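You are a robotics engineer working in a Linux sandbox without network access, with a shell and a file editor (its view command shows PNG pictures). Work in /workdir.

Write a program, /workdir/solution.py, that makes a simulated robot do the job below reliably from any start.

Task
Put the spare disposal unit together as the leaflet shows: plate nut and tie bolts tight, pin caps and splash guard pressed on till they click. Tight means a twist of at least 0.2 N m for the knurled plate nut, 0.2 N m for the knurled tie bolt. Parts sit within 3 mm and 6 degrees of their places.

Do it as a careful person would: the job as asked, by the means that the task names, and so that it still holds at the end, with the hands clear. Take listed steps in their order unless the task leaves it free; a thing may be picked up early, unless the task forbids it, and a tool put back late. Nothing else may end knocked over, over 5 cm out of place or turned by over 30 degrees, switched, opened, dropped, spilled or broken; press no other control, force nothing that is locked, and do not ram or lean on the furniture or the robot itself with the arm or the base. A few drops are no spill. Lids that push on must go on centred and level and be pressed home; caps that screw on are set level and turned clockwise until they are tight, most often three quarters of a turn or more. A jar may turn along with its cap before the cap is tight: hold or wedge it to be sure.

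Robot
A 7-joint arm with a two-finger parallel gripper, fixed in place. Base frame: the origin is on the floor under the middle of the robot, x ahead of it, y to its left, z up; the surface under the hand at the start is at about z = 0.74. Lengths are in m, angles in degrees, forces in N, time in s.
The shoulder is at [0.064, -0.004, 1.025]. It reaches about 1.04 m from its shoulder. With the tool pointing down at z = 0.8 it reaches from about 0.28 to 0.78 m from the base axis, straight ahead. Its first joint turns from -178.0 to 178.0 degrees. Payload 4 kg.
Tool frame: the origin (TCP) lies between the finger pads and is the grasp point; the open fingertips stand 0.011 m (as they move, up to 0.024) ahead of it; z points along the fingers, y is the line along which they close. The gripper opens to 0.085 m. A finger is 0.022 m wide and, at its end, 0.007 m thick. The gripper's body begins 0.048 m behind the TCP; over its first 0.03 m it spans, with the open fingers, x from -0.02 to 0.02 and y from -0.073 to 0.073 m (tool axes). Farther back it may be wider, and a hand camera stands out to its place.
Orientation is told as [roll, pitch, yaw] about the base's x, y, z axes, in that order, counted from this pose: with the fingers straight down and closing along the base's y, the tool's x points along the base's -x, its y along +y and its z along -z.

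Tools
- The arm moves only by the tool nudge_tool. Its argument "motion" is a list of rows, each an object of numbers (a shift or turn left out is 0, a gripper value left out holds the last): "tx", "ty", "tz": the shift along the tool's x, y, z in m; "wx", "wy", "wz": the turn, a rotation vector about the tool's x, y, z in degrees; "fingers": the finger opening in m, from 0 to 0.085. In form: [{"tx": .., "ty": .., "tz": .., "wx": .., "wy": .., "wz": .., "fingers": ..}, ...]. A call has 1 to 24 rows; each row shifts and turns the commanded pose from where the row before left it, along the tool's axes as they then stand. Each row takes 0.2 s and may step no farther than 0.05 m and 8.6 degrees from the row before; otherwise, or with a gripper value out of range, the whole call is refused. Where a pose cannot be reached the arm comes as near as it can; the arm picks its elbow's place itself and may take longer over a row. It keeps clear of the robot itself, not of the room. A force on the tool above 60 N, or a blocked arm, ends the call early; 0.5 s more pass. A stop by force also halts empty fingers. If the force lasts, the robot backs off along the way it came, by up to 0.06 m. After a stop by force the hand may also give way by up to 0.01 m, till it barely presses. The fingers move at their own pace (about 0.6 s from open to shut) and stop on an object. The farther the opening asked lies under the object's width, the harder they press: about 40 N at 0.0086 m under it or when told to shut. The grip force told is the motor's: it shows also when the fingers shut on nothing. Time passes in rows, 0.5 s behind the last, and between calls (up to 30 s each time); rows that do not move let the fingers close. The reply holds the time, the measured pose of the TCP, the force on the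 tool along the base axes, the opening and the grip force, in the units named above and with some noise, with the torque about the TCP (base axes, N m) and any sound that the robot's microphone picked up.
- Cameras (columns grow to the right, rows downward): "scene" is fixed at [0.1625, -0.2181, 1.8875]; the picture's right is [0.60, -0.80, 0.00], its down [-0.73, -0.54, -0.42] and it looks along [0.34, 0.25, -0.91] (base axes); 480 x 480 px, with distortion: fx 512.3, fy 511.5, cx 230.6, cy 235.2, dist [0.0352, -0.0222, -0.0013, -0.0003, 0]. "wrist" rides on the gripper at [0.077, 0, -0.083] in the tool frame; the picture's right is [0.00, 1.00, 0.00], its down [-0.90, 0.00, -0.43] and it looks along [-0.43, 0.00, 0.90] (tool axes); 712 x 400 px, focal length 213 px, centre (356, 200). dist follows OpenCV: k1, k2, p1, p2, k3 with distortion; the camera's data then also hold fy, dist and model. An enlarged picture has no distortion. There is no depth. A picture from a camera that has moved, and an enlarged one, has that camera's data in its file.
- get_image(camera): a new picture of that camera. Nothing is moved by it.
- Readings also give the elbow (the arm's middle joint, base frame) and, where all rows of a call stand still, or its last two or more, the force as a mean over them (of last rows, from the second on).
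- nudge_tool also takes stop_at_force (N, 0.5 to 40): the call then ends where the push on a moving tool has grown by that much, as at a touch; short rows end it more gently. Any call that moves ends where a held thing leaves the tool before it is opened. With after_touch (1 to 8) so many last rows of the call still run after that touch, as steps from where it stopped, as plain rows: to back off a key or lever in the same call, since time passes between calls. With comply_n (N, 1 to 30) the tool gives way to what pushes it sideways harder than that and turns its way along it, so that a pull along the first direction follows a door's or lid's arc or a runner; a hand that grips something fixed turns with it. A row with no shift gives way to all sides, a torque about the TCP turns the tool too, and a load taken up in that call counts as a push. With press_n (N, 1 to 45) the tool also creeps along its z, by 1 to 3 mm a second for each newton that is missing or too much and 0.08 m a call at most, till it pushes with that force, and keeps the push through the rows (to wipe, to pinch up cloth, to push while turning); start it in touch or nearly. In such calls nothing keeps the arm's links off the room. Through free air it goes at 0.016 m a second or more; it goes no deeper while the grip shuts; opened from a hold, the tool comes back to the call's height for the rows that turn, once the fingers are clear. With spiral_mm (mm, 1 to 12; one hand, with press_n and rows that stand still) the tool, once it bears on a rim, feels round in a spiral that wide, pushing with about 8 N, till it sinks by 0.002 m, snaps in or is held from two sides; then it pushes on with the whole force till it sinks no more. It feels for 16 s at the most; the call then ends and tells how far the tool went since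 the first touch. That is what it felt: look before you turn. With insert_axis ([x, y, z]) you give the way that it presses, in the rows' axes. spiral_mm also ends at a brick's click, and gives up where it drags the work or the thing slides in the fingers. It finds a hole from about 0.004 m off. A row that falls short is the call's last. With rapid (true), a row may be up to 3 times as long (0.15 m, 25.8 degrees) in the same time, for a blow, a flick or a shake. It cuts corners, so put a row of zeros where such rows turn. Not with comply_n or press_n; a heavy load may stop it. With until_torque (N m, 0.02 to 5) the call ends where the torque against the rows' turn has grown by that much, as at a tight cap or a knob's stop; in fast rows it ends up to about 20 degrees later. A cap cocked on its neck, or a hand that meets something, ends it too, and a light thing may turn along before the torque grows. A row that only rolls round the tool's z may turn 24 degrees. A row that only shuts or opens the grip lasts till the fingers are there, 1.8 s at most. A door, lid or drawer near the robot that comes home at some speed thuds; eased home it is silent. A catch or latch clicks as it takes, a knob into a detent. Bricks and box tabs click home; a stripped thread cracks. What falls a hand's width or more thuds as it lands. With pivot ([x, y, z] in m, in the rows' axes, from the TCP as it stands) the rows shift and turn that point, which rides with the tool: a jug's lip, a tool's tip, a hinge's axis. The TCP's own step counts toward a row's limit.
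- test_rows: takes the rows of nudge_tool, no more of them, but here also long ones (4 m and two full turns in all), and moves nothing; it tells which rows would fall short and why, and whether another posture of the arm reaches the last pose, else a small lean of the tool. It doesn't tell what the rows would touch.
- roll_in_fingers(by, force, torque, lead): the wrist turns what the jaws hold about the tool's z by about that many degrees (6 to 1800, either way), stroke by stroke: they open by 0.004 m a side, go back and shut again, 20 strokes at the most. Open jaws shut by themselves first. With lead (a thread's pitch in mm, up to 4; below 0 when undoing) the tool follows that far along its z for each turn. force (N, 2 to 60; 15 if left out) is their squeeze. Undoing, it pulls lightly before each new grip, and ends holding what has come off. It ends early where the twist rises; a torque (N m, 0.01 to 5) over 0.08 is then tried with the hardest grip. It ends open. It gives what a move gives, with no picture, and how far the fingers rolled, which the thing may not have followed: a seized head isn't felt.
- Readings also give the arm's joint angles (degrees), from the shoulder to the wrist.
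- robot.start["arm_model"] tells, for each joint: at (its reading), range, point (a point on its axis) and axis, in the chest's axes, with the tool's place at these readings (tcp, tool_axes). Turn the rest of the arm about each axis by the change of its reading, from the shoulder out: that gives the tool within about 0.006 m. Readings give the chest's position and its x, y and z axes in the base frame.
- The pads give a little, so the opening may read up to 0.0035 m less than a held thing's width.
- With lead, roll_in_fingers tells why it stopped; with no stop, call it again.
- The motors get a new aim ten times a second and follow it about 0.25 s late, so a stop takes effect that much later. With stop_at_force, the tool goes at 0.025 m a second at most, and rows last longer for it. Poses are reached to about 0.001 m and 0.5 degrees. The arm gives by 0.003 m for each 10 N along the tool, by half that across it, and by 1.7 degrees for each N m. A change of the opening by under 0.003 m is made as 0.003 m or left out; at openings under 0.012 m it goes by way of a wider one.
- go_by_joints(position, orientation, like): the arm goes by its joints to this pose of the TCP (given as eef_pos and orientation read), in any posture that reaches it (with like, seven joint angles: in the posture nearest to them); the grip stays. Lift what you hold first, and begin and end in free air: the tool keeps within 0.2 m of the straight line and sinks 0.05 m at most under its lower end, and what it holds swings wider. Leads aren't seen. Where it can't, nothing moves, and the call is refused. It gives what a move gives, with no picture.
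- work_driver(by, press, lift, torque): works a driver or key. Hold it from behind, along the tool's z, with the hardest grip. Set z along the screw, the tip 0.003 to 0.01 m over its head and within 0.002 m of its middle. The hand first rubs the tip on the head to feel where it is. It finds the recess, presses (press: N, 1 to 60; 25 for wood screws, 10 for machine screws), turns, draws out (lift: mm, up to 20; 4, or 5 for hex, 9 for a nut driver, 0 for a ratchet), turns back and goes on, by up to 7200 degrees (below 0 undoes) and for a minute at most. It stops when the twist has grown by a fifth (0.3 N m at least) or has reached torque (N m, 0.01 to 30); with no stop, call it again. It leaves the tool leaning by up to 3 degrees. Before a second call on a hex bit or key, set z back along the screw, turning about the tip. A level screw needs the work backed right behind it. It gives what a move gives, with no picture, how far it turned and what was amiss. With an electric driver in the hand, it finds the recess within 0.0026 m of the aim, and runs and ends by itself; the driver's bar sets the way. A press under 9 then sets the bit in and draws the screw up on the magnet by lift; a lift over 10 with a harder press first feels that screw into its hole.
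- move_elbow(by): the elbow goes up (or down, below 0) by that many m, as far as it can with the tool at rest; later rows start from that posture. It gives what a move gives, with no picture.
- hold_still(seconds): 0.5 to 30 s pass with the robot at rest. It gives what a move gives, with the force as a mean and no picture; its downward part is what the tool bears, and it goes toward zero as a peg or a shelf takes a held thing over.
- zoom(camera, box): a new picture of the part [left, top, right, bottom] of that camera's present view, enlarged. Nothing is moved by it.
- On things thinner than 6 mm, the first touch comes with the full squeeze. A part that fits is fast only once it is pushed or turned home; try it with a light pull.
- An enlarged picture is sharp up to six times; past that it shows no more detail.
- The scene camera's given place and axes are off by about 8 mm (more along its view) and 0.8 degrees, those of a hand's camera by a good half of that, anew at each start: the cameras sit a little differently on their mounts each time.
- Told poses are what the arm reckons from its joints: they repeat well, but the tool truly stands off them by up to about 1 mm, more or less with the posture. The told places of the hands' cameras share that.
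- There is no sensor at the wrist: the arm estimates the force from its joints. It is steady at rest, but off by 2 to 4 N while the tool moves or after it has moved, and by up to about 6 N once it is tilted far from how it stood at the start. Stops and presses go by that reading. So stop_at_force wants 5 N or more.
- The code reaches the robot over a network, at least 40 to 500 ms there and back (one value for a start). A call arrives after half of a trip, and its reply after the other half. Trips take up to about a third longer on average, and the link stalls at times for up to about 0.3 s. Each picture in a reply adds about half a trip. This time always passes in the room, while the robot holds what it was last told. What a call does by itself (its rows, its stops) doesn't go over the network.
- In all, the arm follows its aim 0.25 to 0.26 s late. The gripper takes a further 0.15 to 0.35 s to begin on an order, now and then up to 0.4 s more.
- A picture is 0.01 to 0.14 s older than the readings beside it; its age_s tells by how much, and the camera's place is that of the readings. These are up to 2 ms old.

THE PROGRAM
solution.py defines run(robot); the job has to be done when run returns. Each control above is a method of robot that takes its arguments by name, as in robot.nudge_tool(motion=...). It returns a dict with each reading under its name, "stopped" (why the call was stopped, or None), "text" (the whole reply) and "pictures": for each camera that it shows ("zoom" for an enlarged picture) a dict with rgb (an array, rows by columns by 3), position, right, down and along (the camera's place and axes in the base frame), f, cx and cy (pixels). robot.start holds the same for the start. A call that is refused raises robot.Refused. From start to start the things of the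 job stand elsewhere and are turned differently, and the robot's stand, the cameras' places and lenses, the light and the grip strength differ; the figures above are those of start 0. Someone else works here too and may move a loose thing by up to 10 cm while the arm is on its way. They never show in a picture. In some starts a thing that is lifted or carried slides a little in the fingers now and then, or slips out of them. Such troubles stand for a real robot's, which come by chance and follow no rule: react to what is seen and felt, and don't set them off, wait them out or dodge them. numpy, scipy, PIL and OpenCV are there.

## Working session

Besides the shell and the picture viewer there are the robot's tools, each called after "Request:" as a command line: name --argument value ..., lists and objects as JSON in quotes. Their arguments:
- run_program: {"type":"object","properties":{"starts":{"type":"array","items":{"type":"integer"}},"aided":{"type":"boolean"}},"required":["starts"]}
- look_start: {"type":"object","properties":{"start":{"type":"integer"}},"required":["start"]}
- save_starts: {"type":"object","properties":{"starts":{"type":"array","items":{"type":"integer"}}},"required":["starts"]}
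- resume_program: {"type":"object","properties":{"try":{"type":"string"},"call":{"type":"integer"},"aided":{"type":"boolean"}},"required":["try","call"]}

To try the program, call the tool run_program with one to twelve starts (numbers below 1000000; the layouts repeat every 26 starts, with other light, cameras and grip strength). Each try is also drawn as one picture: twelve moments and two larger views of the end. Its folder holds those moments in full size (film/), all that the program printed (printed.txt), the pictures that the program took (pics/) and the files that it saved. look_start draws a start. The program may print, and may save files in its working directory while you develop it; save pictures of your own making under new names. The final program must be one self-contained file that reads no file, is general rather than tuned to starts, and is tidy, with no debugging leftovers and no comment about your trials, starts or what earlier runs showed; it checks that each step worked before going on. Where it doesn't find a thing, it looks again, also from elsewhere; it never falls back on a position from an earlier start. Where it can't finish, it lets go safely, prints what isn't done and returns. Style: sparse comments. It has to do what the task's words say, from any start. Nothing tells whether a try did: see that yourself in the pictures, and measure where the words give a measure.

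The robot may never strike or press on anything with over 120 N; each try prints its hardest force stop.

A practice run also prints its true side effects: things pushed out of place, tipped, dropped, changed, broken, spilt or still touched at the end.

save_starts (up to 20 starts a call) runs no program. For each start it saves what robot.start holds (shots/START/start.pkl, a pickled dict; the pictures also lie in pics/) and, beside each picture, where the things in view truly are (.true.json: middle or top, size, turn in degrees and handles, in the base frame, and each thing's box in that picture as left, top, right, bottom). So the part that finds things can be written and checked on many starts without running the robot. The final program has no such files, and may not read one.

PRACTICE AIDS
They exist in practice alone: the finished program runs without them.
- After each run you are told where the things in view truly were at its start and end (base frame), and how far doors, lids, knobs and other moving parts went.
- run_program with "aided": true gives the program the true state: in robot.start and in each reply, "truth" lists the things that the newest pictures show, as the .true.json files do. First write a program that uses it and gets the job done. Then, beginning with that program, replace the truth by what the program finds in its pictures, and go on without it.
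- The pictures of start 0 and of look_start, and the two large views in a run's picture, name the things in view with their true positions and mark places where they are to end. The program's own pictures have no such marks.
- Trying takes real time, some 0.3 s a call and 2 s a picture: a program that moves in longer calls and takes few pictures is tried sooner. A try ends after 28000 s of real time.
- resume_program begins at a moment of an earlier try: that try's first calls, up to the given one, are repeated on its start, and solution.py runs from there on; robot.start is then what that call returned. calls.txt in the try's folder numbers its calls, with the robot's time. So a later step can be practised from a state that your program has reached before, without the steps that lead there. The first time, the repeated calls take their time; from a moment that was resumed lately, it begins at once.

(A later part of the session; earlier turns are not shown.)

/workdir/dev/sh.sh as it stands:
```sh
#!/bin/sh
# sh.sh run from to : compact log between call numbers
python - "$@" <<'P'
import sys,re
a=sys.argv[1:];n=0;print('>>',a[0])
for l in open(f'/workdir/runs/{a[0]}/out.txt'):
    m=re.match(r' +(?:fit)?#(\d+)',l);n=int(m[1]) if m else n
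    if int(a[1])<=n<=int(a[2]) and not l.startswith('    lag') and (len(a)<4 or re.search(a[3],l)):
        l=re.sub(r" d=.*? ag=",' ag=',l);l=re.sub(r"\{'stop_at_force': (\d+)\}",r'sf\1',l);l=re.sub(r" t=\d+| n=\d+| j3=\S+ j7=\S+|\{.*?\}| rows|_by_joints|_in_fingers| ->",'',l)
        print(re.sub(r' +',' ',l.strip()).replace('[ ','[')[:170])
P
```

View /workdir/runs/018_start0/film.png

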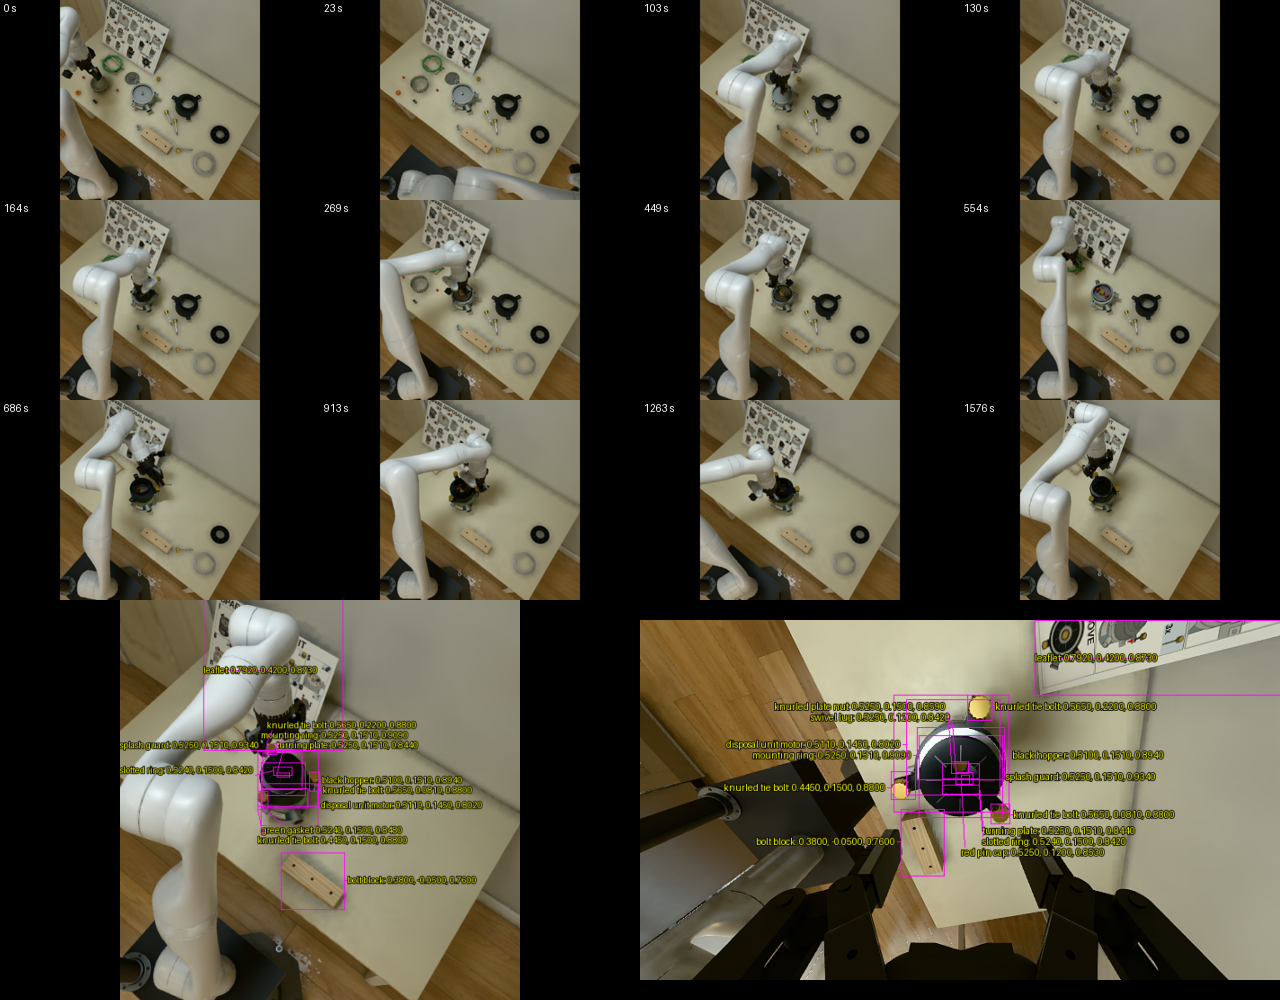

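```bash
cd /workdir && dev/sh.sh 018_start12 459 464 | cut -c1-140; dev/sh.sh 018_start18 128 150 | cut -c1-140; dev/sh.sh 018_start19 131 240 'fit|==|TROU|plan|STOP' | cut -c1-140 | head -40
```

```text
>> 018_start12
#459 2 f=74.0 [556.3 71.8 1000.5] F[0.1, 1.2, -1.1] w=74.5/0
#460 go [575.1 99.6 993.4] F[-0.1, 1.5, -0.4] w=74.5/0
#461 2 [575.1 99.9 973.5] F[-0.1, 1.9, 1.4] w=74.5/0
#462 20 sf32 [575.7 99.5 955.6] F[-5.3, 0.2, 32.3] w=77.6/15 heard: snap snap
DEPTH press guard [0.86 -0.06 -1.24]
#463 5 [575.1 99.3 973.9] F[-0.3, 1.3, -0.1] w=73.9/0 stopped in row 5: the held thing left the tool; the commanded pose is now the measured
TROUBLE in press a move fell short (stopped in row 5: the held thing left the tool; the commanded pose is now the measured one)
TROUBLE in install a move fell short (stopped in row 5: the held thing left the tool; the commanded pose is now the measured one)
== recover (call 463, real 1977)
#464 1 f=81.9 [575.3 99.4 973.8] F[0.0, 1.3, -0.3] w=82.0/0
>> 018_start18
#128 2 f=36.8 [313.9 571.4 925.5] F[-0.3, 1.8, 0.0] w=37.7/0
#129 go [470.8 337.4 932.5] F[-0.3, 2.0, -0.8] w=37.7/0
#130 go [461.2 86.1 924.9] F[0.7, 2.7, 0.7] w=37.7/0
#131 5 [461.8 86.8 810.5] F[0.2, 0.9, -0.1] w=37.7/0
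fit#132 confirm lug [460.3 81.74 740.05] tilt 0.0 yaw 45.3 ag=0.43 err=[146.3 -489.3 -97. ]
#133 2 [460.3 81.6 797.6] F[0.3, 1.0, -0.6] w=37.7/0
#134 7 sf8 [460.1 81.2 765.6] F[-0.4, 0.0, -0.7] w=37.2/0
#135 1 f=17.8 [460.1 81.2 765.7] F[-0.4, 0.1, -0.5] w=17.5/0
TROUBLE in install the fingers did not close on it
== recover (call 135, real 578)
#136 1 f=25.5 [460. 81.2 765.7] F[-0.4, 0.1, -0.6] w=25.2/0
#137 4 [460.4 82. 805.4] F[0.2, 0.6, -0.6] w=25.2/0
== install lug (call 137, real 579)
== search lug (call 137, real 579)
#138 3 f=85.0 [460.2 81.9 864.3] F[1.0, 0.8, -1.0] w=85.2/0
#139 go [472.2 21.4 974.7] F[1.5, 1.3, -1.2] w=85.2/0
#140 2 [472.2 21.4 974.7] F[1.5, 1.5, -1.1] w=85.2/0
fit#142 confirm lug [561.65 194.12 760.57] tilt 92.0 yaw 52.7 ag=0.56 err=[153.5 -424.2 15.4]
== regrasp lug (call 142, real 587)
plan lug None 0.0s
TROUBLE in regrasp it lies where the hand cannot take it
TROUBLE in install it lies where the hand cannot take it
== recover (call 142, real 588)
#143 1 f=85.0 [472.2 21.4 974.7] F[1.3, 1.5, -1.2] w=85.2/0
#144 4 [472.7 21.7 1015.1] F[-0.2, 1.1, -0.5] w=85.2/0
== install lug (call 144, real 589)
== search lug (call 144, real 589)
#145 go [580.2 140.4 974.7] F[0.9, 2.1, -0.5] w=85.2/0
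#146 2 [580.2 139.9 974.8] F[1.0, 2.1, -0.5] w=85.2/0
fit#148 confirm lug [549.72 181.57 756.04] tilt 0.0 yaw 8.6 ag=0.54 err=[235.7 -389.4 -81. ]
fit#149 confirm lug [784.43 172.39 739.86] tilt 0.0 yaw 45.7 ag=0.40 err=[380.4 -448.6 -0.2]
fit#150 confirm lug [778.4 172.81 749. ] tilt 0.0 yaw 45.6 ag=0.32 err=[374.4 -448.2 9. ]
>> 018_start19
fit#135 confirm lug [518.06 418.08 740.19] tilt 0.0 yaw 0.6 ag=0.89 err=[0.1 0.1 0.2]
#137 7 sf8 [518.5 418.5 780.3] F[-0.2, -0.4, 1.0] w=36.7/0 stopped in row 7 (force) STOP
#138 3 sf13 [517.8 418.4 780.4] F[-0.1, 0.7, -0.9] w=36.7/0 stopped in row 3 (force) STOP
TROUBLE in install the fingers met something
== recover (call 138, real 581)
== install lug (call 140, real 583)
plan lug [302.34 660.76 740. ] tilt 0.0 yaw 85.8 pick lean 0 q=[70. 72. 0. 33. -0. 75. 16.] place lean 0 q=[41. 35. 0. 94. 0. 51. 48.] 0.0s
fit#145 confirm lug [301.61 660.41 739.45] tilt 0.0 yaw 86.1 ag=0.95 err=[0.6 -0.6 -0.6]
fit#154 check_grasp lug [425.26 317.91 881.37] tilt 0.1 yaw 89.5 ag=0.98 err=[0.3 -1.1 -0.7]
fit#154 check_grasp lug [425.26 317.89 881.36] tilt 0.1 yaw 89.5 ag=0.98 err=[0.3 -1.1 -0.7]
fit#156 check_grasp lug [425.69 318.33 861.34] tilt 0.1 yaw 89.5 ag=0.98 err=[0.7 -0.7 -0.7]
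fit#156 check_grasp lug [425.69 318.36 861.37] tilt 0.1 yaw 89.5 ag=0.98 err=[0.7 -0.6 -0.7]
fit#157 sight plate [425.97 349.66 833.33] tilt 0.4 yaw -90.4 ag=0.95 err=[1. -0.4 0.5]
fit#162 inspect lug [425.83 319.52 837.43] tilt 0.1 yaw 89.5 ag=0.99 err=[0.8 0.5 0.4]
== install lug (call 162, real 611)
== search lug (call 162, real 611)
fit#168 confirm lug [518.2 419.09 739.72] tilt 0.0 yaw 1.1 ag=0.90 err=[0.2 1.1 -0.3]
plan lug [518.2 419.09 739.72] tilt 0.0 yaw 1.1 pick lean 0 q=[42. 58. 0. 65. -0. 57. -41.] place lean 0 q=[46. 40. 0. 85. -0. 56. 43.] 0.1s
fit#172 confirm lug [517.75 418.3 739.83] tilt 0.0 yaw 0.9 ag=0.88 err=[-0.3 0.3 -0.2]
#174 7 sf8 [517.9 418.8 780.3] F[1.3, -0.7, 0.9] w=37.3/0 stopped in row 6 (force) STOP
#175 3 sf13 [518. 418.1 780.4] F[1.1, -2.0, 1.1] w=37.3/0 stopped in row 3 (force) STOP
TROUBLE in install the fingers met something
== recover (call 175, real 630)
== install lug (call 177, real 632)
== search lug (call 177, real 632)
fit#182 confirm lug [518.12 417.72 739.62] tilt 0.0 yaw 0.2 ag=0.83 err=[0.1 -0.3 -0.4]
plan lug [518.12 417.72 739.62] tilt 0.0 yaw 0.2 pick lean 0 q=[42. 58. 0. 65. -0. 57. -42.] place lean 0 q=[46. 40. 0. 85. 0. 56. 43.] 0.1s
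fit#186 confirm lug [517.65 418.13 740.18] tilt 0.0 yaw 0.6 ag=0.89 err=[-0.3 0.1 0.2]
#188 7 sf8 [517.7 418.6 780.3] F[-0.2, 0.0, 3.7] w=37.3/0 stopped in row 6 (force) STOP
#189 3 sf13 [517.8 419.3 780.3] F[1.0, 1.1, 2.8] w=37.3/0 stopped in row 3 (force) STOP
TROUBLE in install the fingers met something
== recover (call 189, real 649)
== install lug (call 191, real 652)
== search lug (call 191, real 652)
fit#196 confirm lug [517.96 418. 740.03] tilt 0.0 yaw 0.6 ag=0.86 err=[-0. 0. 0.]
fit#197 confirm lug [517.07 520.98 832.44] tilt 90.0 yaw -0.5 ag=0.55 err=[-0.6 107.9 87.4]
fit#198 confirm lug [511.01 517.05 837.05] tilt 0.0 yaw 86.4 ag=0.51 err=[-7. 99. 97.]
fit#199 confirm lug [512.19 554.27 746.38] tilt 90.0 yaw -99.4 ag=0.59 err=[-5.5 141.2 1.4]
fit#203 confirm lug [517.75 418.98 739.69] tilt 0.0 yaw -0.4 ag=0.75 err=[-0.3 1. -0.3]
```

```bash
cd /workdir && ls && wc -l src/*.py && cat dev/build.sh && cat src/a_geometry.py src/b_parts.py
```

```text
dev
keep
mont.py
pics
runs
shots
solution.py
src
start0
  185 src/a_geometry.py
  170 src/b_parts.py
  193 src/c_fit.py
  229 src/d_find.py
  182 src/e_arm.py
  267 src/f_bench.py
  330 src/g_hand.py
  133 src/h_job.py
 1689 total
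#!/bin/sh
# build.sh            -> final program;  build.sh dev ['RESUME=..;LAST=..'] -> with logging
cd /workdir; cat src/*.py > solution.py
if [ "$1" = dev ]; then cat dev/x_log.py >> solution.py; echo "$2" >> solution.py; fi
python -c "compile(open('/workdir/solution.py').read(),'s','exec')"
"""Puts the spare disposal unit together. Lengths are in mm and angles in degrees."""
import contextlib
import itertools
import math
from collections import defaultdict, namedtuple
from functools import cached_property

import cv2
import numpy as np
from scipy import ndimage
from scipy.spatial.transform import Rotation

UP = np.array([0.0, 0.0, 1.0])
DOWN = np.diag([-1.0, 1.0, -1.0])


# ---------------------------------------------------------------- poses

def rot(vector):
    return cv2.Rodrigues(np.radians(np.asarray(vector, float)))[0]


def rotz(angle):
    return rot([0, 0, angle])


def rotvec(R):
    return Rotation.from_matrix(R).as_rotvec(degrees=True)


def pose(p=(0, 0, 0), R=np.eye(3)):
    T = np.eye(4)
    T[:3, :3], T[:3, 3] = R, p
    return T


def inv(T):
    return pose(-T[:3, :3].T @ T[:3, 3], T[:3, :3].T)


def apply(T, points):
    return np.asarray(points, float) @ T[:3, :3].T + T[:3, 3]


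def shifted(T, by):
    return pose(T[:3, 3] + by, T[:3, :3])


def raised(T, by):
    return shifted(T, by * UP)


def unit(v):
    return v / (np.linalg.norm(v, axis=-1, keepdims=True) + 1e-12)


def bearing(v):
    return math.degrees(math.atan2(v[1], v[0]))


def polar(radius, angle, z=0.0):
    return np.array([radius * math.cos(math.radians(angle)), radius * math.sin(math.radians(angle)), z])


def wrap(angle, period=360.0):
    return (angle + period / 2) % period - period / 2


def tilt_of(T):
    return math.degrees(math.acos(np.clip(T[2, 2], -1, 1)))


def apart(A, B):
    """Level distance between two poses."""
    return float(np.linalg.norm(A[:2, 3] - B[:2, 3]))


# ---------------------------------------------------------------- shapes

class Shape:
    """Upright tubes and boxes, and the edges that a camera sees on them."""

    def __init__(self, spacing):
        self.spacing = spacing
        self.points, self.tangents = np.zeros((0, 3)), np.zeros((0, 3))
        self.tubes, self.boxes, self.barrels = [], [], []

    def add(self, points, tangents):
        self.points = np.vstack([self.points, points])
        self.tangents = np.vstack([self.tangents, tangents])
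        return self

    def count(self, length, least):
        return max(least, int(length / self.spacing))

    def circle(self, r, z, at=(0, 0)):
        a = np.linspace(0, 2 * np.pi, self.count(6.3 * r, 16), endpoint=False)
        return self.add(np.c_[at[0] + r * np.cos(a), at[1] + r * np.sin(a), z + 0 * a],
                        np.c_[-np.sin(a), np.cos(a), 0 * a])

    def line(self, a, b):
        a, b = np.asarray(a, float), np.asarray(b, float)
        n = self.count(np.linalg.norm(b - a), 2)
        return self.add(a + np.outer((np.arange(n) + 0.5) / n, b - a), np.tile(unit(b - a), (n, 1)))

    def tube(self, r0, r1, z0, z1, at=(0, 0), rims=True):
        self.tubes.append((np.array([at[0], at[1]], float), r0, r1, z0, z1))
        self.barrels.append((np.array([at[0], at[1]], float), r1, z0, z1))
        if rims:
            for r, z in itertools.product((r0, r1) if r0 else (r1,), (z0, z1)):
                self.circle(r, z, at)
        return self

    def bevelled(self, r0, r1, z0, z1, inner=0.0, outer=0.0):
        """A tube whose inner and outer edges are chamfered."""
        self.tube(r0 + inner, r1, z0 + outer, z1 - outer, rims=False)
        self.tubes.append((np.zeros(2), r0 + inner, r1 - outer, z0, z1))
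        self.tubes.append((np.zeros(2), r0, r1 - outer, z0 + inner, z1 - inner))
        rims = {(r1, z0 + outer), (r1, z1 - outer), (r1 - outer, z1)}
        if r0:
            rims |= {(r0, z0 + inner), (r0, z1 - inner), (r0 + inner, z1)}
        for r, z in sorted(rims):
            self.circle(r, z)
        return self

    def box(self, x, y, z, turn=0.0, edges=True, lean=0.0):
        R = rotz(turn) @ rot([-lean, 0, 0])
        low, high = np.array([x, y, z], float).T
        self.boxes.append((R, low, high))
        if edges:
            for a, b in itertools.combinations(itertools.product(x, y, z), 2):
                if sum(p != q for p, q in zip(a, b)) == 1:
                    self.line(R @ a, R @ b)
        return self

    @cached_property
    def ball(self):
        """Middle and radius of a ball that holds the solids."""
        corners = [np.r_[at, 0] + polar(r, a, z) for at, _, r, *ends in self.tubes for z in ends
                   for a in range(0, 360, 45)]
        corners += [R @ c for R, low, high in self.boxes for c in itertools.product(*zip(low, high))]
        middle = (np.min(corners, axis=0) + np.max(corners, axis=0)) / 2
        return middle, np.linalg.norm(corners - middle, axis=1).max()

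    def edges(self, eye):
        """Edge points and tangents, with the outlines of the barrels as seen from the eye."""
        points, tangents = [self.points], [self.tangents]
        for at, r, z0, z1 in self.barrels:
            away = eye[:2] - at
            spread = math.degrees(math.acos(min(1.0, r / (np.linalg.norm(away) + 1e-9))))
            n = self.count(z1 - z0, 2)
            for side in (-spread, spread) if spread > 15 else ():
                foot = at + polar(r, bearing(away) + side)[:2]
                points.append(np.c_[np.tile(foot, (n, 1)), z0 + (np.arange(n) + 0.5) / n * (z1 - z0)])
                tangents.append(np.tile(UP, (n, 1)))
        return np.vstack(points), np.vstack(tangents)

    def hides(self, points, eye, grow):
        """Which points the solids, grown by that much, hide from the eye."""
        ray = eye - points + 1e-9
        hidden = np.zeros(len(points), bool)
        for at, r0, r1, z0, z1 in self.tubes:
            t = np.sort((np.array([[z0 - grow], [z1 + grow]]) - points[:, 2]) / ray[:, 2], axis=0).clip(0, 1)
            p, d = points[:, :2] - at, ray[:, :2]
            nearest = np.clip(-(p * d).sum(1) / (d * d).sum(1), t[0], t[1])
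            near, a, b = (np.linalg.norm(p + d * s[:, None], axis=1) for s in (nearest, t[0], t[1]))
            hidden |= (t[1] > t[0]) & (near < r1 + grow) & (np.maximum(a, b) > (r0 - grow if r0 else -1))
        for R, low, high in self.boxes:
            p, d = points @ R, ray @ R + 1e-9
            a, b = (low - grow - p) / d, (high + grow - p) / d
            hidden |= np.minimum(a, b).max(1).clip(0, 1) < np.maximum(a, b).min(1).clip(0, 1)
        return hidden

    def distance(self, points):
        """Signed distance of each point from the solids."""
        gaps = []
        for at, r0, r1, z0, z1 in self.tubes:
            r = np.linalg.norm(points[:, :2] - at, axis=1)
            gaps.append(np.c_[np.maximum(r - r1, r0 - r) if r0 else r - r1,
                              np.maximum(points[:, 2] - z1, z0 - points[:, 2])])
        for R, low, high in self.boxes:
            gaps.append(np.maximum(low - points @ R, points @ R - high))
        return np.min([np.linalg.norm(g.clip(0), axis=1) + g.max(1).clip(None, 0) for g in gaps], axis=0)


# ---------------------------------------------------------------- the parts

TABLE = 740.0
EARS = (30, 150, 270)
EAR_RADIUS = 80.0
PIN_RADIUS = 31.0


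def motor_shape():
    s = Shape(2.5).tube(52, 61.6, 0, 103.4, rims=False).tube(53.5, 61.6, 100, 105, rims=False)
    s.tube(0, 60, 0, 86.2, rims=False).box((50, 96), (-17, 17), (52, 86), -30, edges=False)
    s.barrels.clear()
    s.tube(0, 4.95, 86, 121, rims=False)
    s.circle(61.55, 105).circle(53.47, 105).circle(52, 103.35).circle(52, 86.35).circle(4, 122)
    for ear in EARS:
        R = rotz(ear)
        s.box((61, 88.9), (-9.85, 9.85), (88.1, 105), ear).circle(3.7, 105, polar(EAR_RADIUS, ear))
        for side in (1, -1):
            s.box((64.75, 72), sorted((3.75 * side, 9.85 * side)), (105, 119), ear, edges=False)
            s.box((64.75, 72), sorted((6.2 * side, 9.85 * side)), (105, 123.8), ear, edges=False)
            prong = [(3.75 * side, 105), (3.75 * side, 119), (6.2 * side, 123.8), (9.85 * side, 123.8),
                     (9.85 * side, 105)]
            for a, b in zip(prong, prong[1:]):
                s.line(R @ (64.75, *a), R @ (72, *a))
                for x in (64.75, 72):
                    s.line(R @ (x, *a), R @ (x, *b))
    return s


def plate_shape():
    s = Shape(2.0).tube(5.3, 44.7, 0, 4, rims=False).tube(6.2, 14, 3, 15, rims=False)
    s.circle(44.7, 0.3).circle(44.6, 4).circle(14, 4).circle(13.9, 15).circle(6.25, 15)
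    for side in (0, 180):
        s.tube(0, 2.95, 4, 21.2, polar(PIN_RADIUS, side), rims=False).circle(2.15, 22, polar(PIN_RADIUS, side))
        for dot in range(50, 131, 20):
            s.circle(2, 4, polar(36.1, side + dot))
    return s


def nut_shape():
    s = Shape(1.0).tube(0, 12.5, 0, 17.5, rims=False).tube(0, 10.8, 0, 20, rims=False)
    s.barrels = [(np.zeros(2), 12.95, 1, 17.5)]
    return s.circle(12.7, 0.4).circle(12.83, 17.8).circle(10.92, 20).circle(6, 0)


def cap_shape():
    s = Shape(0.8).tube(0, 7, 0.9, 10.1, rims=False).tube(0, 6.1, 0.9, 11, rims=False).tube(4.05, 6.1, 0, 1, rims=False)
    del s.barrels[1:]
    for r, z in ((3.15, 0.9), (4.05, 0), (7, 0.9), (7, 7.25), (7, 7.8), (7, 10.1), (6.1, 11)):
        s.circle(r, z)
    return s


def slotted_shape():
    s = Shape(2.5).bevelled(47.5, 51.45, 0, 35, 0.6, 0.6)
    s.spacing = 5.0
    for slot, r in itertools.product(range(0, 360, 15), (47.3, 51.55)):
        corners = [rotz(slot) @ (r, y, z) for y, z in ((-1.8, 9), (1.8, 9), (1.8, 26), (-1.8, 26), (-1.8, 9))]
        for a, b in zip(corners, corners[1:]):
            s.line(a, b)
    return s


def hopper_shape():
    s = Shape(2.5).tube(52.3, 60.75, 0, 50, rims=False).tube(38.2, 60.75, 48, 54, rims=False)
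    s.tube(38.2, 42.95, 53, 85.7, rims=False)
    s.circle(60.75, 0.2).circle(60.75, 54).circle(42.95, 54).circle(42.85, 85.7).circle(38.2, 85.7)
    for ear in EARS:
        s.box((59.7, 90.85), (-10.7, 10.7), (48, 54), ear).circle(3.85, 54, polar(EAR_RADIUS, ear))
        s.box((60, 71), (-2.7, 2.7), (0, 48), ear)
    return s


def guard_shape():
    s = Shape(2.5).tube(43.3, 48.45, 0.3, 15.6, rims=False).tube(22.8, 48, 11.5, 16, rims=False)
    s.barrels.pop()
    s.circle(48.45, 0.3).circle(48.45, 15.6).circle(22, 14.9).circle(22, 12.3).circle(45, 0.3)
    for slit, y in itertools.product(range(0, 360, 45), (-0.7, 0.7)):
        s.line(rotz(slit) @ (23, y, 16), rotz(slit) @ (40, y, 16))
    return s


def bolt_shape():
    s = Shape(1.5).tube(0, 2.92, 1.4, 16.5, rims=False).tube(0, 2.75, 16.5, 69, rims=False)
    s.tube(0, 6.95, 69, 75).tube(0, 12.35, 75, 86.7).tube(0, 11, 80, 88, rims=False).circle(11, 88)
    return s.circle(1.7, 0).circle(1.65, 0).circle(1.6, 0)


def block_shape():
    s = Shape(3.0).box((-85, 85), (-25, 25), (0, 40))
    for x in (-60, 0, 60):
        s.circle(3.7, 40, (x, 0))
    return s


def rack_shape():
    s = Shape(3.0)
    for side in (0, 180):
        s.box((-75, 75), (26, 34), (0, 12), side).box((62, 72), (-26, 26), (0, 4), side, edges=False)
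    return s


def leaflet_shape():
    s, R = Shape(6.0), rot([-30, 0, 0])
    s.box((-215, 215), (0, 12), (0, 308), edges=False, lean=30)
    for depth in (30, 60, 90, 120):
        s.box((-215, 215), (depth, 165), (0, 1.7 * depth), edges=False)
    for height in (0, 97, 186, 308):
        s.line(R @ (-215, 0, height), R @ (215, 0, height))
    for x in (-215, 215):
        s.line((x, 0, 0), R @ (x, 0, 308))
    return s


SHAPES = {
    "motor": motor_shape(),
    "seal": Shape(1.2).bevelled(5.35, 15, 0, 8, 1, 0.6),
    "plate": plate_shape(),
    "nut": nut_shape(),
    "lug": Shape(1.0).box((-6.45, 6.45), (-13.4, 13.4), (0.1, 9.85)).circle(3.5, 9.85),
    "cap": cap_shape(),
    "ring": slotted_shape(),
    "gasket": Shape(2.5).tube(52, 62, 0.5, 5.2),
    "hopper": hopper_shape(),
    "bolt": bolt_shape(),
    "mount": Shape(2.5).bevelled(43.65, 55.6, 0, 9, 1, 0),
    "guard": guard_shape(),
    "block": block_shape(),
    "rack": rack_shape(),
    "leaflet": leaflet_shape(),
}
HEAD = Shape(1.5).tube(0, 12.35, 74, 88)
OUTLET = Shape(1.5).tube(0, 14, 62, 88, rims=False).tube(0, 16.5, 88, 96)
OUTLET_PLACE = pose([0, 0, 69], rotz(-30) @ rot([0, 90, 0]))


# ---------------------------------------------------------------- the hand

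MOUNT = pose([76.9, 0, -82.9], rot([-20, -20, 88.37]))


def finger_tip(opening):
    """How far the fingertips stand ahead of the TCP; they swing on links."""
    return math.sqrt(57.5 ** 2 - (opening / 2 - 5.7) ** 2) - 33.1


def finger_shape(opening):
    s, y, tip = Shape(3.0), opening / 2, finger_tip(opening)
    for side in (0, 180):
        s.box((-11, 11), (y, y + 8), (tip - 38, tip - 3.5), side, edges=False)
        s.box((-8.7, 8.7), (y, y + 8), (tip - 38, tip), side, edges=False)
        s.box((-8, 8), (y + 4, y + 15), (tip - 38, tip - 7), side, edges=False)
        s.box((-20, 20), (y + 2, y + 34), (tip - 90, tip - 38), side, edges=False)
    return s


def hand_balls(opening):
    """Balls (x, y, z, radius) that make up the hand, in the tool's frame."""
    y, tip = opening / 2, finger_tip(opening)
    finger = [(x, y + out, tip - up, 0) for x in (-11, -5.5, 0, 5.5, 11) for out in (0, 7.5)
              for up in (0, 6, 14, 24, 36)]
    finger += [(x, y + 7.5, tip - up, 5) for x in (-3, 3) for up in (13, 20, 28, 36)]
    for x in (-8, 8):
        finger += [(x, y + 8, tip - 45, 10), (x, y + 25, tip - 51, 11), (x, y / 2 + 43, tip / 2 - 63, 14),
                   (x, 60, -75, 15), (x, y / 2 + 10, tip / 2 - 62, 14)]
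    body = [(0, 0, -100, 42), (0, 0, -135, 45), (82, 0, -95, 32), (50, 0, -120, 20)]
    body += [(0, 0, -back, 55) for back in (180, 225, 270, 310)]
    return np.vstack([finger, np.array(finger) * [1, -1, 1, 1], body])
```

```bash
cd /workdir && cat src/e_arm.py
```

```text
# ---------------------------------------------------------------- the arm

class Trouble(Exception):
    """A step did not work out."""


class Hopeless(Trouble):
    """Trying again would not help."""


def between(A, B, share):
    turn = rotvec(A[:3, :3].T @ B[:3, :3])
    return pose(A[:3, 3] + share * (B[:3, 3] - A[:3, 3]), A[:3, :3] @ rot(share * turn))


def gap(A, B):
    return np.linalg.norm(B[:3, 3] - A[:3, 3]), np.linalg.norm(rotvec(A[:3, :3].T @ B[:3, :3]))


class Arm:
    def __init__(self, robot):
        self.robot, self.reply = robot, robot.start
        self.aim, self.clicks = self.tool, 0
        model = robot.start["arm_model"]
        points = 1000 * (np.array(model["point"] + [model["tcp"]]) + robot.start["chest position"])
        self.shoulder = np.r_[points[0, :2], points[1, 2]]
        self.upper, self.fore, self.hand = (np.linalg.norm(points[i + 2] - points[i]) for i in (1, 3, 5))

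    @property
    def tool(self):
        R = Rotation.from_euler("xyz", self.reply["orientation"], degrees=True).as_matrix()
        return pose(1000 * np.array(self.reply["eef_pos"]), R @ DOWN)

    @property
    def opening(self):
        return 1000 * self.reply["grip_width"]

    def joints(self, T):
        """Joint angles with the elbow up, or None out of reach."""
        wrist = T[:3, 3] - self.hand * T[:3, 2] - self.shoulder
        cosine = (wrist @ wrist - self.upper ** 2 - self.fore ** 2) / (2 * self.upper * self.fore)
        if abs(cosine) > 1:
            return None
        bend = math.acos(cosine)
        lift = math.atan2(math.hypot(*wrist[:2]), wrist[2]) - math.atan2(self.fore * math.sin(bend),
                                                                         self.upper + self.fore * cosine)
        R = (rotz(bearing(wrist)) @ rot([0, math.degrees(lift + bend), 0])).T @ T[:3, :3]
        return np.array([bearing(wrist), math.degrees(lift), 0, math.degrees(bend), -bearing(R[:, 2]), tilt_of(R),
                         wrap(180 - bearing([-R[2, 0], R[2, 1]]))])

    def forward(self, q):
        upper = rotz(q[0]) @ rot([0, q[1], 0])
        fore = upper @ rotz(-q[2]) @ rot([0, q[3], 0])
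        R = fore @ rotz(-q[4]) @ rot([0, q[5], 0]) @ rotz(180 - q[6])
        return pose(self.shoulder + self.upper * upper[:, 2] + self.fore * fore[:, 2] + self.hand * R[:, 2], R)

    def room(self, T):
        """Degrees left before the elbow or the wrist nears its end or a stretched posture."""
        q = self.joints(T)
        if q is None:
            return -99.0
        return min(0.6 * (q[3] - 7), 141 - q[3], 125 - abs(q[4]), q[5] - 12, 113 - q[5])

    def call(self, name, **arguments):
        try:
            self.reply = getattr(self.robot, name)(**arguments)
        except self.robot.Refused as refusal:
            raise Trouble("a move was refused (%s)" % refusal)
        self.clicks += any(sound in str(self.reply.get("heard")) for sound in ("snap", "click"))
        return self.reply

    def rows(self, poses, fingers=None):
        rows, last = [], self.aim
        for T in poses:
            step = inv(last) @ T
            values = np.r_[step[:3, 3] / 1000, rotvec(step[:3, :3])].tolist()
            rows.append(dict(zip(("tx", "ty", "tz", "wx", "wy", "wz"), values)))
            if fingers is not None:
                rows[-1]["fingers"] = float(np.clip(fingers, 0, 85)) / 1000
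            last = T
        return rows

    def line(self, goal, stride=45.0, start=None):
        start = self.aim if start is None else start
        length, angle = gap(start, goal)
        n = int(max(length / stride, angle / 8)) + 1
        return [between(start, goal, (i + 1) / n) for i in range(n)]

    def course(self, start, goal):
        """The joint angles that go() passes on its way from start, which is near the present pose."""
        a, b = np.array(self.reply["joint angles"]), self.joints(goal)
        if self.joints(self.aim) is not None:
            a += wrap(self.joints(start) - self.joints(self.aim))
        return np.linspace(a, b, int(np.abs(b - a) @ [0.8, 0.8, 0.5, 0.6, 0.3, 0.4, 0.1]) + 2)

    def swing(self, start, goal):
        poses = [self.forward(q) for q in self.course(start, goal)[:-1]]
        error = start[:3, 3] - poses[0][:3, 3]
        return [shifted(T, (1 - i / len(poses)) * error) for i, T in enumerate(poses)] + [goal]

    def go(self, goal):
        """Goes by the joints, in stages where the way bends too much for one, and by rows where that is refused."""
        course, way = self.course(self.aim, goal), self.swing(self.aim, goal)
        sag = min(way[0][2, 3], goal[2, 3]) - min(T[2, 3] for T in way)
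        stages = np.linspace(0, len(way) - 1, max(len(way) // 70, int(sag / 35)) + 2).astype(int)
        for first, last in itertools.pairwise(stages):
            angles = Rotation.from_matrix(way[last][:3, :3] @ DOWN).as_euler("xyz", degrees=True)
            try:
                self.call("go_by_joints", position=(way[last][:3, 3] / 1000).tolist(), orientation=angles.tolist(),
                          like=course[last].tolist())
            except Trouble:
                marks = [self.aim, *way[first + 3:last:3], way[last]]
                self.follow([T for a, b in itertools.pairwise(marks) for T in self.line(b, 45, a)])
            else:
                self.arrive(way[last])

    def arrive(self, goal):
        length, angle = gap(goal, self.tool)
        self.aim = self.tool if length > 1.6 or angle > 0.8 else goal
        stopped, force = self.reply["stopped"], np.array(self.reply["force"])
        if stopped and np.linalg.norm(force) > 15:
            self.call("nudge_tool", motion=self.rows(self.line(shifted(self.aim, 20 * unit(force)), 10)))
            self.aim = self.tool
        if stopped or length > 20 or angle > 6:
            raise Trouble("a move fell short (%s)" % (stopped or "out of reach"))

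    def follow(self, poses, fingers=None):
        for batch in itertools.batched(poses + poses[-1:], 24):
            self.call("nudge_tool", motion=self.rows(batch, fingers))
            self.arrive(batch[-1])

    def move(self, goal, stride=30.0, fingers=None):
        """Moves straight through free air."""
        self.follow(self.line(goal, stride), fingers)

    def feel(self, poses, force):
        """Moves till it meets that force; tells whether it did."""
        for batch in itertools.batched(poses, 24):
            if self.call("nudge_tool", motion=self.rows(batch), stop_at_force=force)["stopped"]:
                way = [between(a, b, s) for a, b in zip([self.aim, *batch], batch) for s in np.linspace(0, 1, 20)]
                self.aim = min(way, key=lambda T: gap(T, self.tool)[0])
                return True
            self.aim = batch[-1]
        return False

    def lower(self, goal, stride):
        """Feels its way to the goal and tells how far above it the tool ends."""
        # The force reading jumps at times without a touch, so a stop is put to the test.
        for force in (8, 13):
            if not self.feel(self.line(goal, stride), force) or gap(self.tool, goal)[0] < 1.2:
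                break
        return self.tool[2, 3] - goal[2, 3]

    def grip(self, opening):
        self.call("nudge_tool", motion=self.rows([self.aim], opening))


class HandCamera:
    def __init__(self, arm):
        self.arm = arm
        self.lens = arm.robot.start["pictures"]["wrist"]
        self.correction = np.eye(4)
        self.offsets = []

    def look(self, points=None, box=None, most=6.0):
        """An enlarged picture that holds these points, or that box."""
        tool, size = self.arm.tool, np.array(self.lens["rgb"].shape[1::-1], float)
        if box is None:
            q = apply(inv(tool @ MOUNT @ self.correction), points)
            uv = self.lens["f"] * q[:, :2] / np.maximum(q[:, 2:], 10) + [self.lens["cx"], self.lens["cy"]]
            low, high = uv.min(0).clip(0, size), uv.max(0).clip(0, size)
            half = size / 2 * np.clip(((high - low) / size).max(), 1 / most, 0.85)
            middle = np.clip((low + high) / 2, half, size - half)
            box = np.r_[middle - half, middle + half].tolist()
        picture = dict(self.arm.robot.zoom(camera="wrist", box=box)["pictures"]["zoom"])
        # The camera's place and the tool's are told from origins that lie slightly apart.
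        self.offsets.append((tool @ MOUNT)[:3, 3] / 1000 - picture["position"])
        picture["position"] = picture["position"] + np.median(self.offsets, axis=0)
        tool = camera_pose(picture) @ inv(MOUNT)
        return View(picture, self.correction, tool, [(finger_shape(self.arm.opening), tool, 0.6)])
```

```bash
cd /workdir && cat src/f_bench.py
```

```text
# ---------------------------------------------------------------- what stands where

COUNTS = {"bolt": 3, "cap": 2, "lug": 2}
SHELVES = {"motor": 86, "plate": 4, "rack": 12, "block": 40, "guard": 16, "hopper": 54, "mount": 9}
WIDE = [170, 38, 542, 247]
CUBE = np.array(list(itertools.product((-1, 1), repeat=3)))


class Thing:
    def __init__(self, kind, T):
        self.kind, self.shape, self.T = kind, SHAPES[kind], T
        self.on_unit = kind == "motor"

    @property
    def middle(self):
        return apply(self.T, self.shape.ball[0])

    @property
    def points(self):
        return apply(self.T, self.shape.points[::3])

    @property
    def toppled(self):
        return self.kind != "bolt" and tilt_of(self.T) > 45

    @property
    def resting_tilt(self):
        return min(TILTS[self.kind], key=lambda tilt: abs(tilt - tilt_of(self.T)))

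    def clearance(self, balls):
        near = np.linalg.norm(balls[:, :3] - self.middle, axis=1) < balls[:, 3] + self.shape.ball[1] + 40
        if not near.any():
            return 40.0
        return (self.shape.distance(apply(inv(self.T), balls[near, :3])) - balls[near, 3]).min()

    def overlaps(self, other):
        core = self.middle + 0.85 * (self.points - self.middle)
        return max(np.mean(other.shape.distance(apply(inv(other.T), p)) < 1) for p in (core, self.points)) > 0.25


class Bench:
    """The things on the table, how to see them and how to move among them."""

    def __init__(self, robot):
        self.arm = Arm(robot)
        self.camera = HandCamera(self.arm)
        self.scene = View(robot.start["pictures"]["scene"])
        self.things, self.misses, self.lost = [], [], {}
        self.table, self.area = None, None
        self.held, self.grasp, self.width, self.target = None, None, None, None

    def all(self, kind):
        return [t for t in self.things if t.kind == kind]

    def the(self, kind):
        return self.all(kind)[0]

    def missing(self):
        return [kind for kind in LOOKS if len(self.all(kind)) < COUNTS.get(kind, 1)]

    def forget(self, thing):
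        self.things.remove(thing)
        self.lost[thing.kind], self.held = thing.middle, None

    def lose(self, thing, why):
        self.misses.append((thing.kind, thing.T))
        self.forget(thing)
        raise Trouble(why)

    def loose(self, kind, near):
        """The nearest such part that is not yet on the unit."""
        if all(t.on_unit for t in self.all(kind)):
            self.search(kind, self.lost.get(kind))
        return min((t for t in self.all(kind) if not t.on_unit), key=lambda t: apart(t.T, near))

    def free_spots(self, thing):
        """The two roomiest places for a part in the part of the table that is easily reached."""
        radius = 70 if thing.kind == "bolt" else thing.shape.ball[1]
        x, y, w, h = cv2.boundingRect(self.table)
        others, spots = [t for t in self.things if t is not thing], []
        for spot in itertools.product(range(x, x + w, 15), range(y, y + h, 15)):
            if 350 < math.dist(spot, self.arm.shoulder[:2]) < 620:
                ball = np.array([[*spot, TABLE + 10, radius]])
                room = min(cv2.pointPolygonTest(self.table, spot, True) - radius, *(t.clearance(ball) for t in others))
                spots.append((min(room, 35) - 0.03 * math.dist(spot, thing.middle[:2]), spot))
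        best = max(spots)[1]
        return [np.array(best), np.array(max(s for s in spots if math.dist(s[1], best) > 25)[1])]

    # ---- moving

    def clearance(self, tools, opening, but=None):
        """The least gap that the hand, and what it holds, leaves at any of these poses."""
        balls = hand_balls(opening)
        if self.held and self.held is not but:
            load = apply(self.grasp, self.held.shape.points[::4])
            balls = np.vstack([balls, np.c_[load, np.zeros(len(load))]])
        balls = np.vstack([np.c_[apply(T, balls[:, :3]), balls[:, 3]] for T in tools])
        gaps = [t.clearance(balls) for t in self.things if t not in (self.held, but)]
        gaps.append((balls[:, 2] - balls[:, 3] - TABLE)[balls[:, 3] > 5].min())
        return min(gaps)

    def within_reach(self, T, pivot=None):
        """That pose, leant about the pivot or the TCP till the arm reaches it."""
        axis = polar(1, bearing(apply(T, -self.arm.hand * UP) - self.arm.shoulder) + 90)
        poses = (nudged(T, np.r_[0, 0, 0, angle * axis], T[:3, 3] if pivot is None else pivot)
                 for angle in sorted(range(-50, 51), key=abs))
        return next((leant for leant in poses if self.arm.room(leant) >= 0), T)

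    def lift(self, by):
        self.arm.move(self.within_reach(raised(self.arm.aim, by)), 15)

    def travel(self, goal, fingers=None):
        """Goes to a pose in free air, over whatever is in the way."""
        arm = self.arm
        opening = arm.opening if fingers is None else fingers
        least = min(0, self.clearance([arm.aim, goal], opening)) - 2
        levels = np.arange(max(TABLE + 125, min(arm.aim[2, 3], goal[2, 3])), TABLE + 500, 20)
        for wanted, level in itertools.product((22, 6), levels):
            a, b = (self.within_reach(raised(T, max(0, level - T[2, 3]))) for T in (arm.aim, goal))
            if (min(arm.room(a), arm.room(b)) >= 0 and self.clearance(arm.swing(a, b), opening) >= wanted
                    and self.clearance(arm.line(a, 10) + arm.line(goal, 10, b), opening) >= least):
                break
        else:
            raise Trouble("there is no free way for the arm")
        if gap(arm.aim, a)[0] > 1 or fingers is not None and abs(fingers - arm.opening) > 2:
            arm.move(a, fingers=fingers)
        arm.go(b)
        arm.move(goal)

    # ---- looking

    def screen(self, view, but=None):
        view.screens[1:] = [(t.shape, t.T, 0.4) for t in self.things if t is not but]
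        return view

    def look_at(self, thing, margin=6.0, points=None):
        if self.held:
            self.held.T = self.arm.tool @ self.grasp
        points = ((thing.points[::2] if points is None else points)[:, None] + margin * CUBE).reshape(-1, 3)
        view = self.camera.look(points, most=2.8 if thing.kind == "nut" else 6.0)
        if self.held:
            self.held.T = view.tool @ self.grasp
        return self.screen(view, thing)

    def look_down(self, place, height):
        """A wide view from above that place, or from as near as the room is known to be free."""
        while self.table is not None and cv2.pointPolygonTest(self.table, place[:2].tolist(), True) < 0:
            place = place + 10 * unit(self.the("motor").middle - place)
        side = math.copysign(90, self.arm.reply["joint angles"][6])
        R = rotz(bearing(place[:2] - self.arm.shoulder[:2]) - side) @ DOWN @ rot([0, 10, 0])
        spot = np.array([*place[:2], TABLE])
        self.travel(self.within_reach(pose(spot + height * UP - R @ MOUNT[:3, 3], R), spot), 85)
        return self.camera.look(box=WIDE)

    def touches(self, thing):
        balls = np.c_[thing.points, np.zeros(len(thing.points))]
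        return any(t.clearance(balls) < 3 for t in self.things if t is not thing)

    def recognise(self, thing):
        """Looks closely how a loose thing lies, and tells how well the picture bears that out."""
        view, kind = self.look_at(thing, 10), thing.kind
        T = settle(view, kind, scan(view, thing.shape, [thing.T], 6, 0.6))
        sides = list(tumbled(view, kind, T))
        fits = [(0.03, settle(view, kind, true_up(view, kind, T))), *((0, T) for T in sides)]
        if kind != "block" and self.touches(thing):
            fits += [(-0.08, leaning(view, kind, T)) for T in sides]
        thing.T = max(fits, key=lambda f: f[0] + shown(view, thing.shape, f[1]))[1]
        return shown(view, thing.shape, thing.T) - 0.2 * (colour_share(view, kind, thing.T) < 0.3)

    def confirm(self, thing):
        if self.recognise(thing) < 0.4:
            self.lose(thing, "it is not where it was")

    def plausible(self, thing):
        if sum(kind == thing.kind and apart(T, thing.T) < 8 for kind, T in self.misses) > 2:
            return False
        borne = underside(thing.kind, thing.T) < TABLE + RACK + 3 or self.touches(thing)
        return borne and not any(thing.overlaps(t) for t in self.things)

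    def add(self, thing, view):
        self.things.append(thing)
        if thing.kind == "gasket" and abs(thing.T[2, 3] - TABLE - RACK) < 4 and not self.touches(thing):
            self.things = [t for t in self.things if t.kind != "rack"]
            self.things.append(Thing("rack", find_rack(self.screen(view), thing.T)))

    def take_stock(self, views, kinds=LOOKS):
        """Adds the missing things that these views show."""
        for kind in (k for k in self.missing() if k in kinds):
            found = [(*f, view) for view in views for f in detect(self.screen(view), kind) if f[0] >= 1]
            for _, T, view in sorted(found, key=lambda f: -f[0]):
                if kind in self.missing() and self.plausible(Thing(kind, T)):
                    self.add(Thing(kind, T), view)

    def arc(self, outward):
        """Places along an arc over the table."""
        middle = self.scene.on_level(self.scene.centre, TABLE) - self.arm.shoulder
        radius = np.clip(np.linalg.norm(middle[:2]), 420, 600) + outward
        way = math.copysign(1, bearing(middle) - bearing(self.arm.aim[:3, 3] - self.arm.shoulder))
        return [self.arm.shoulder + polar(radius, bearing(middle) + way * turn) for turn in range(-60, 61, 20)]

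    def sweep(self, outward):
        return [self.look_down(place, 430) for place in self.arc(outward)]

    def search(self, kind, near):
        """Looks for a missing thing from above a place, from round it, and then all over the table."""
        motor = self.the("motor")
        places = [] if near is None else [near] + [near + polar(110, a) for a in (0, 120, 240)]
        places += [motor.middle + polar(150, a) for a in range(0, 360, 72)] + self.arc(-110) + self.arc(70)[::-1]
        for place in places:
            view = self.screen(self.look_down(place, 330))
            shelves = [round(t.T[2, 3]) + SHELVES[t.kind] for t in self.things
                       if t.kind in SHELVES and view.covers(view.project(t.middle))]
            for score, T in detect(view, kind, shelves)[:4]:
                thing = Thing(kind, T)
                if score > 0.6 and self.recognise(thing) > 0.55 and self.plausible(thing):
                    return self.add(thing, view)
        raise Hopeless("it was not found")

    def calibrate(self, views):
        """Finds how the hand camera really sits, from views of the motor from all sides."""
        motor = self.the("motor")
        views = [v for v in views if share_in_view(self.screen(v, motor), motor.shape, motor.T) > 0.8]
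        facing = bearing(motor.T[:3, 3] - self.arm.shoulder)
        side = math.copysign(1, self.arm.reply["joint angles"][6])
        for turn, lean, height in ((140, 0, 175), (50, 10, 190), (-50, 0, 175), (-140, -10, 200)):
            R = rotz(facing - side * turn) @ DOWN @ rot([0, lean, 0])
            self.travel(self.within_reach(pose(motor.T[:3, 3] + polar(-15, facing, height), R)))
            views.append(self.look_at(motor, 10))
        for span in (24, 3):
            sightings = []
            for view in views:
                poses = [shifted(motor.T, z * view.camera[:3, 2]) for z in range(-span, span + 1, 3)]
                T = scan(view, motor.shape, poses, span, 1.2, view.camera[:3, :2].T)
                sightings.append(fit([view], motor.shape, T, [5, 5, 5, 0.7, 0.7, 1.5], (8, 6, 5, 4, 3, 2, 2),
                                     pivot=apply(T, 105 * UP)))
            scores = np.array([agreement(v, motor.shape, T) for v, T in zip(views, sightings)])
            good = np.flatnonzero(scores > 0.75 * scores.max())
            self.camera.correction, motor.T = solve_mount([views[i] for i in good], [sightings[i] for i in good])
            for view in views:
                view.camera = view.told @ self.camera.correction
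        motor.T = max((motor.T @ pose(R=rotz(turn)) for turn in (0, 120, 240)),
                      key=lambda T: sum(agreement(v, OUTLET, T @ OUTLET_PLACE, 2.5) for v in views))

    def survey(self):
        views = []
        for outward in (0, -110, 80):
            views += self.sweep(outward)
            self.take_stock(views, ["motor"])
            if self.all("motor"):
                break
        else:
            raise Trouble("the motor was not found")
        self.calibrate(views)
        for view in views:
            view.camera = view.told @ self.camera.correction
        self.take_stock(views, ["gasket"])
        work = np.vstack([t.points for t in self.things])
        self.things.append(Thing("leaflet", find_leaflet(views, self.scene, work)))
        self.take_stock(views)
        for outward in (-130, 60):
            if self.missing():
                self.take_stock(self.sweep(outward))
        feet = np.vstack([t.points[t.points[:, 2] < TABLE + 30, :2] for t in self.things])
        self.table = cv2.convexHull(feet.astype(np.float32))
        self.area = cv2.convexHull(np.vstack([feet, self.arm.shoulder[:2]]).astype(np.float32))
```

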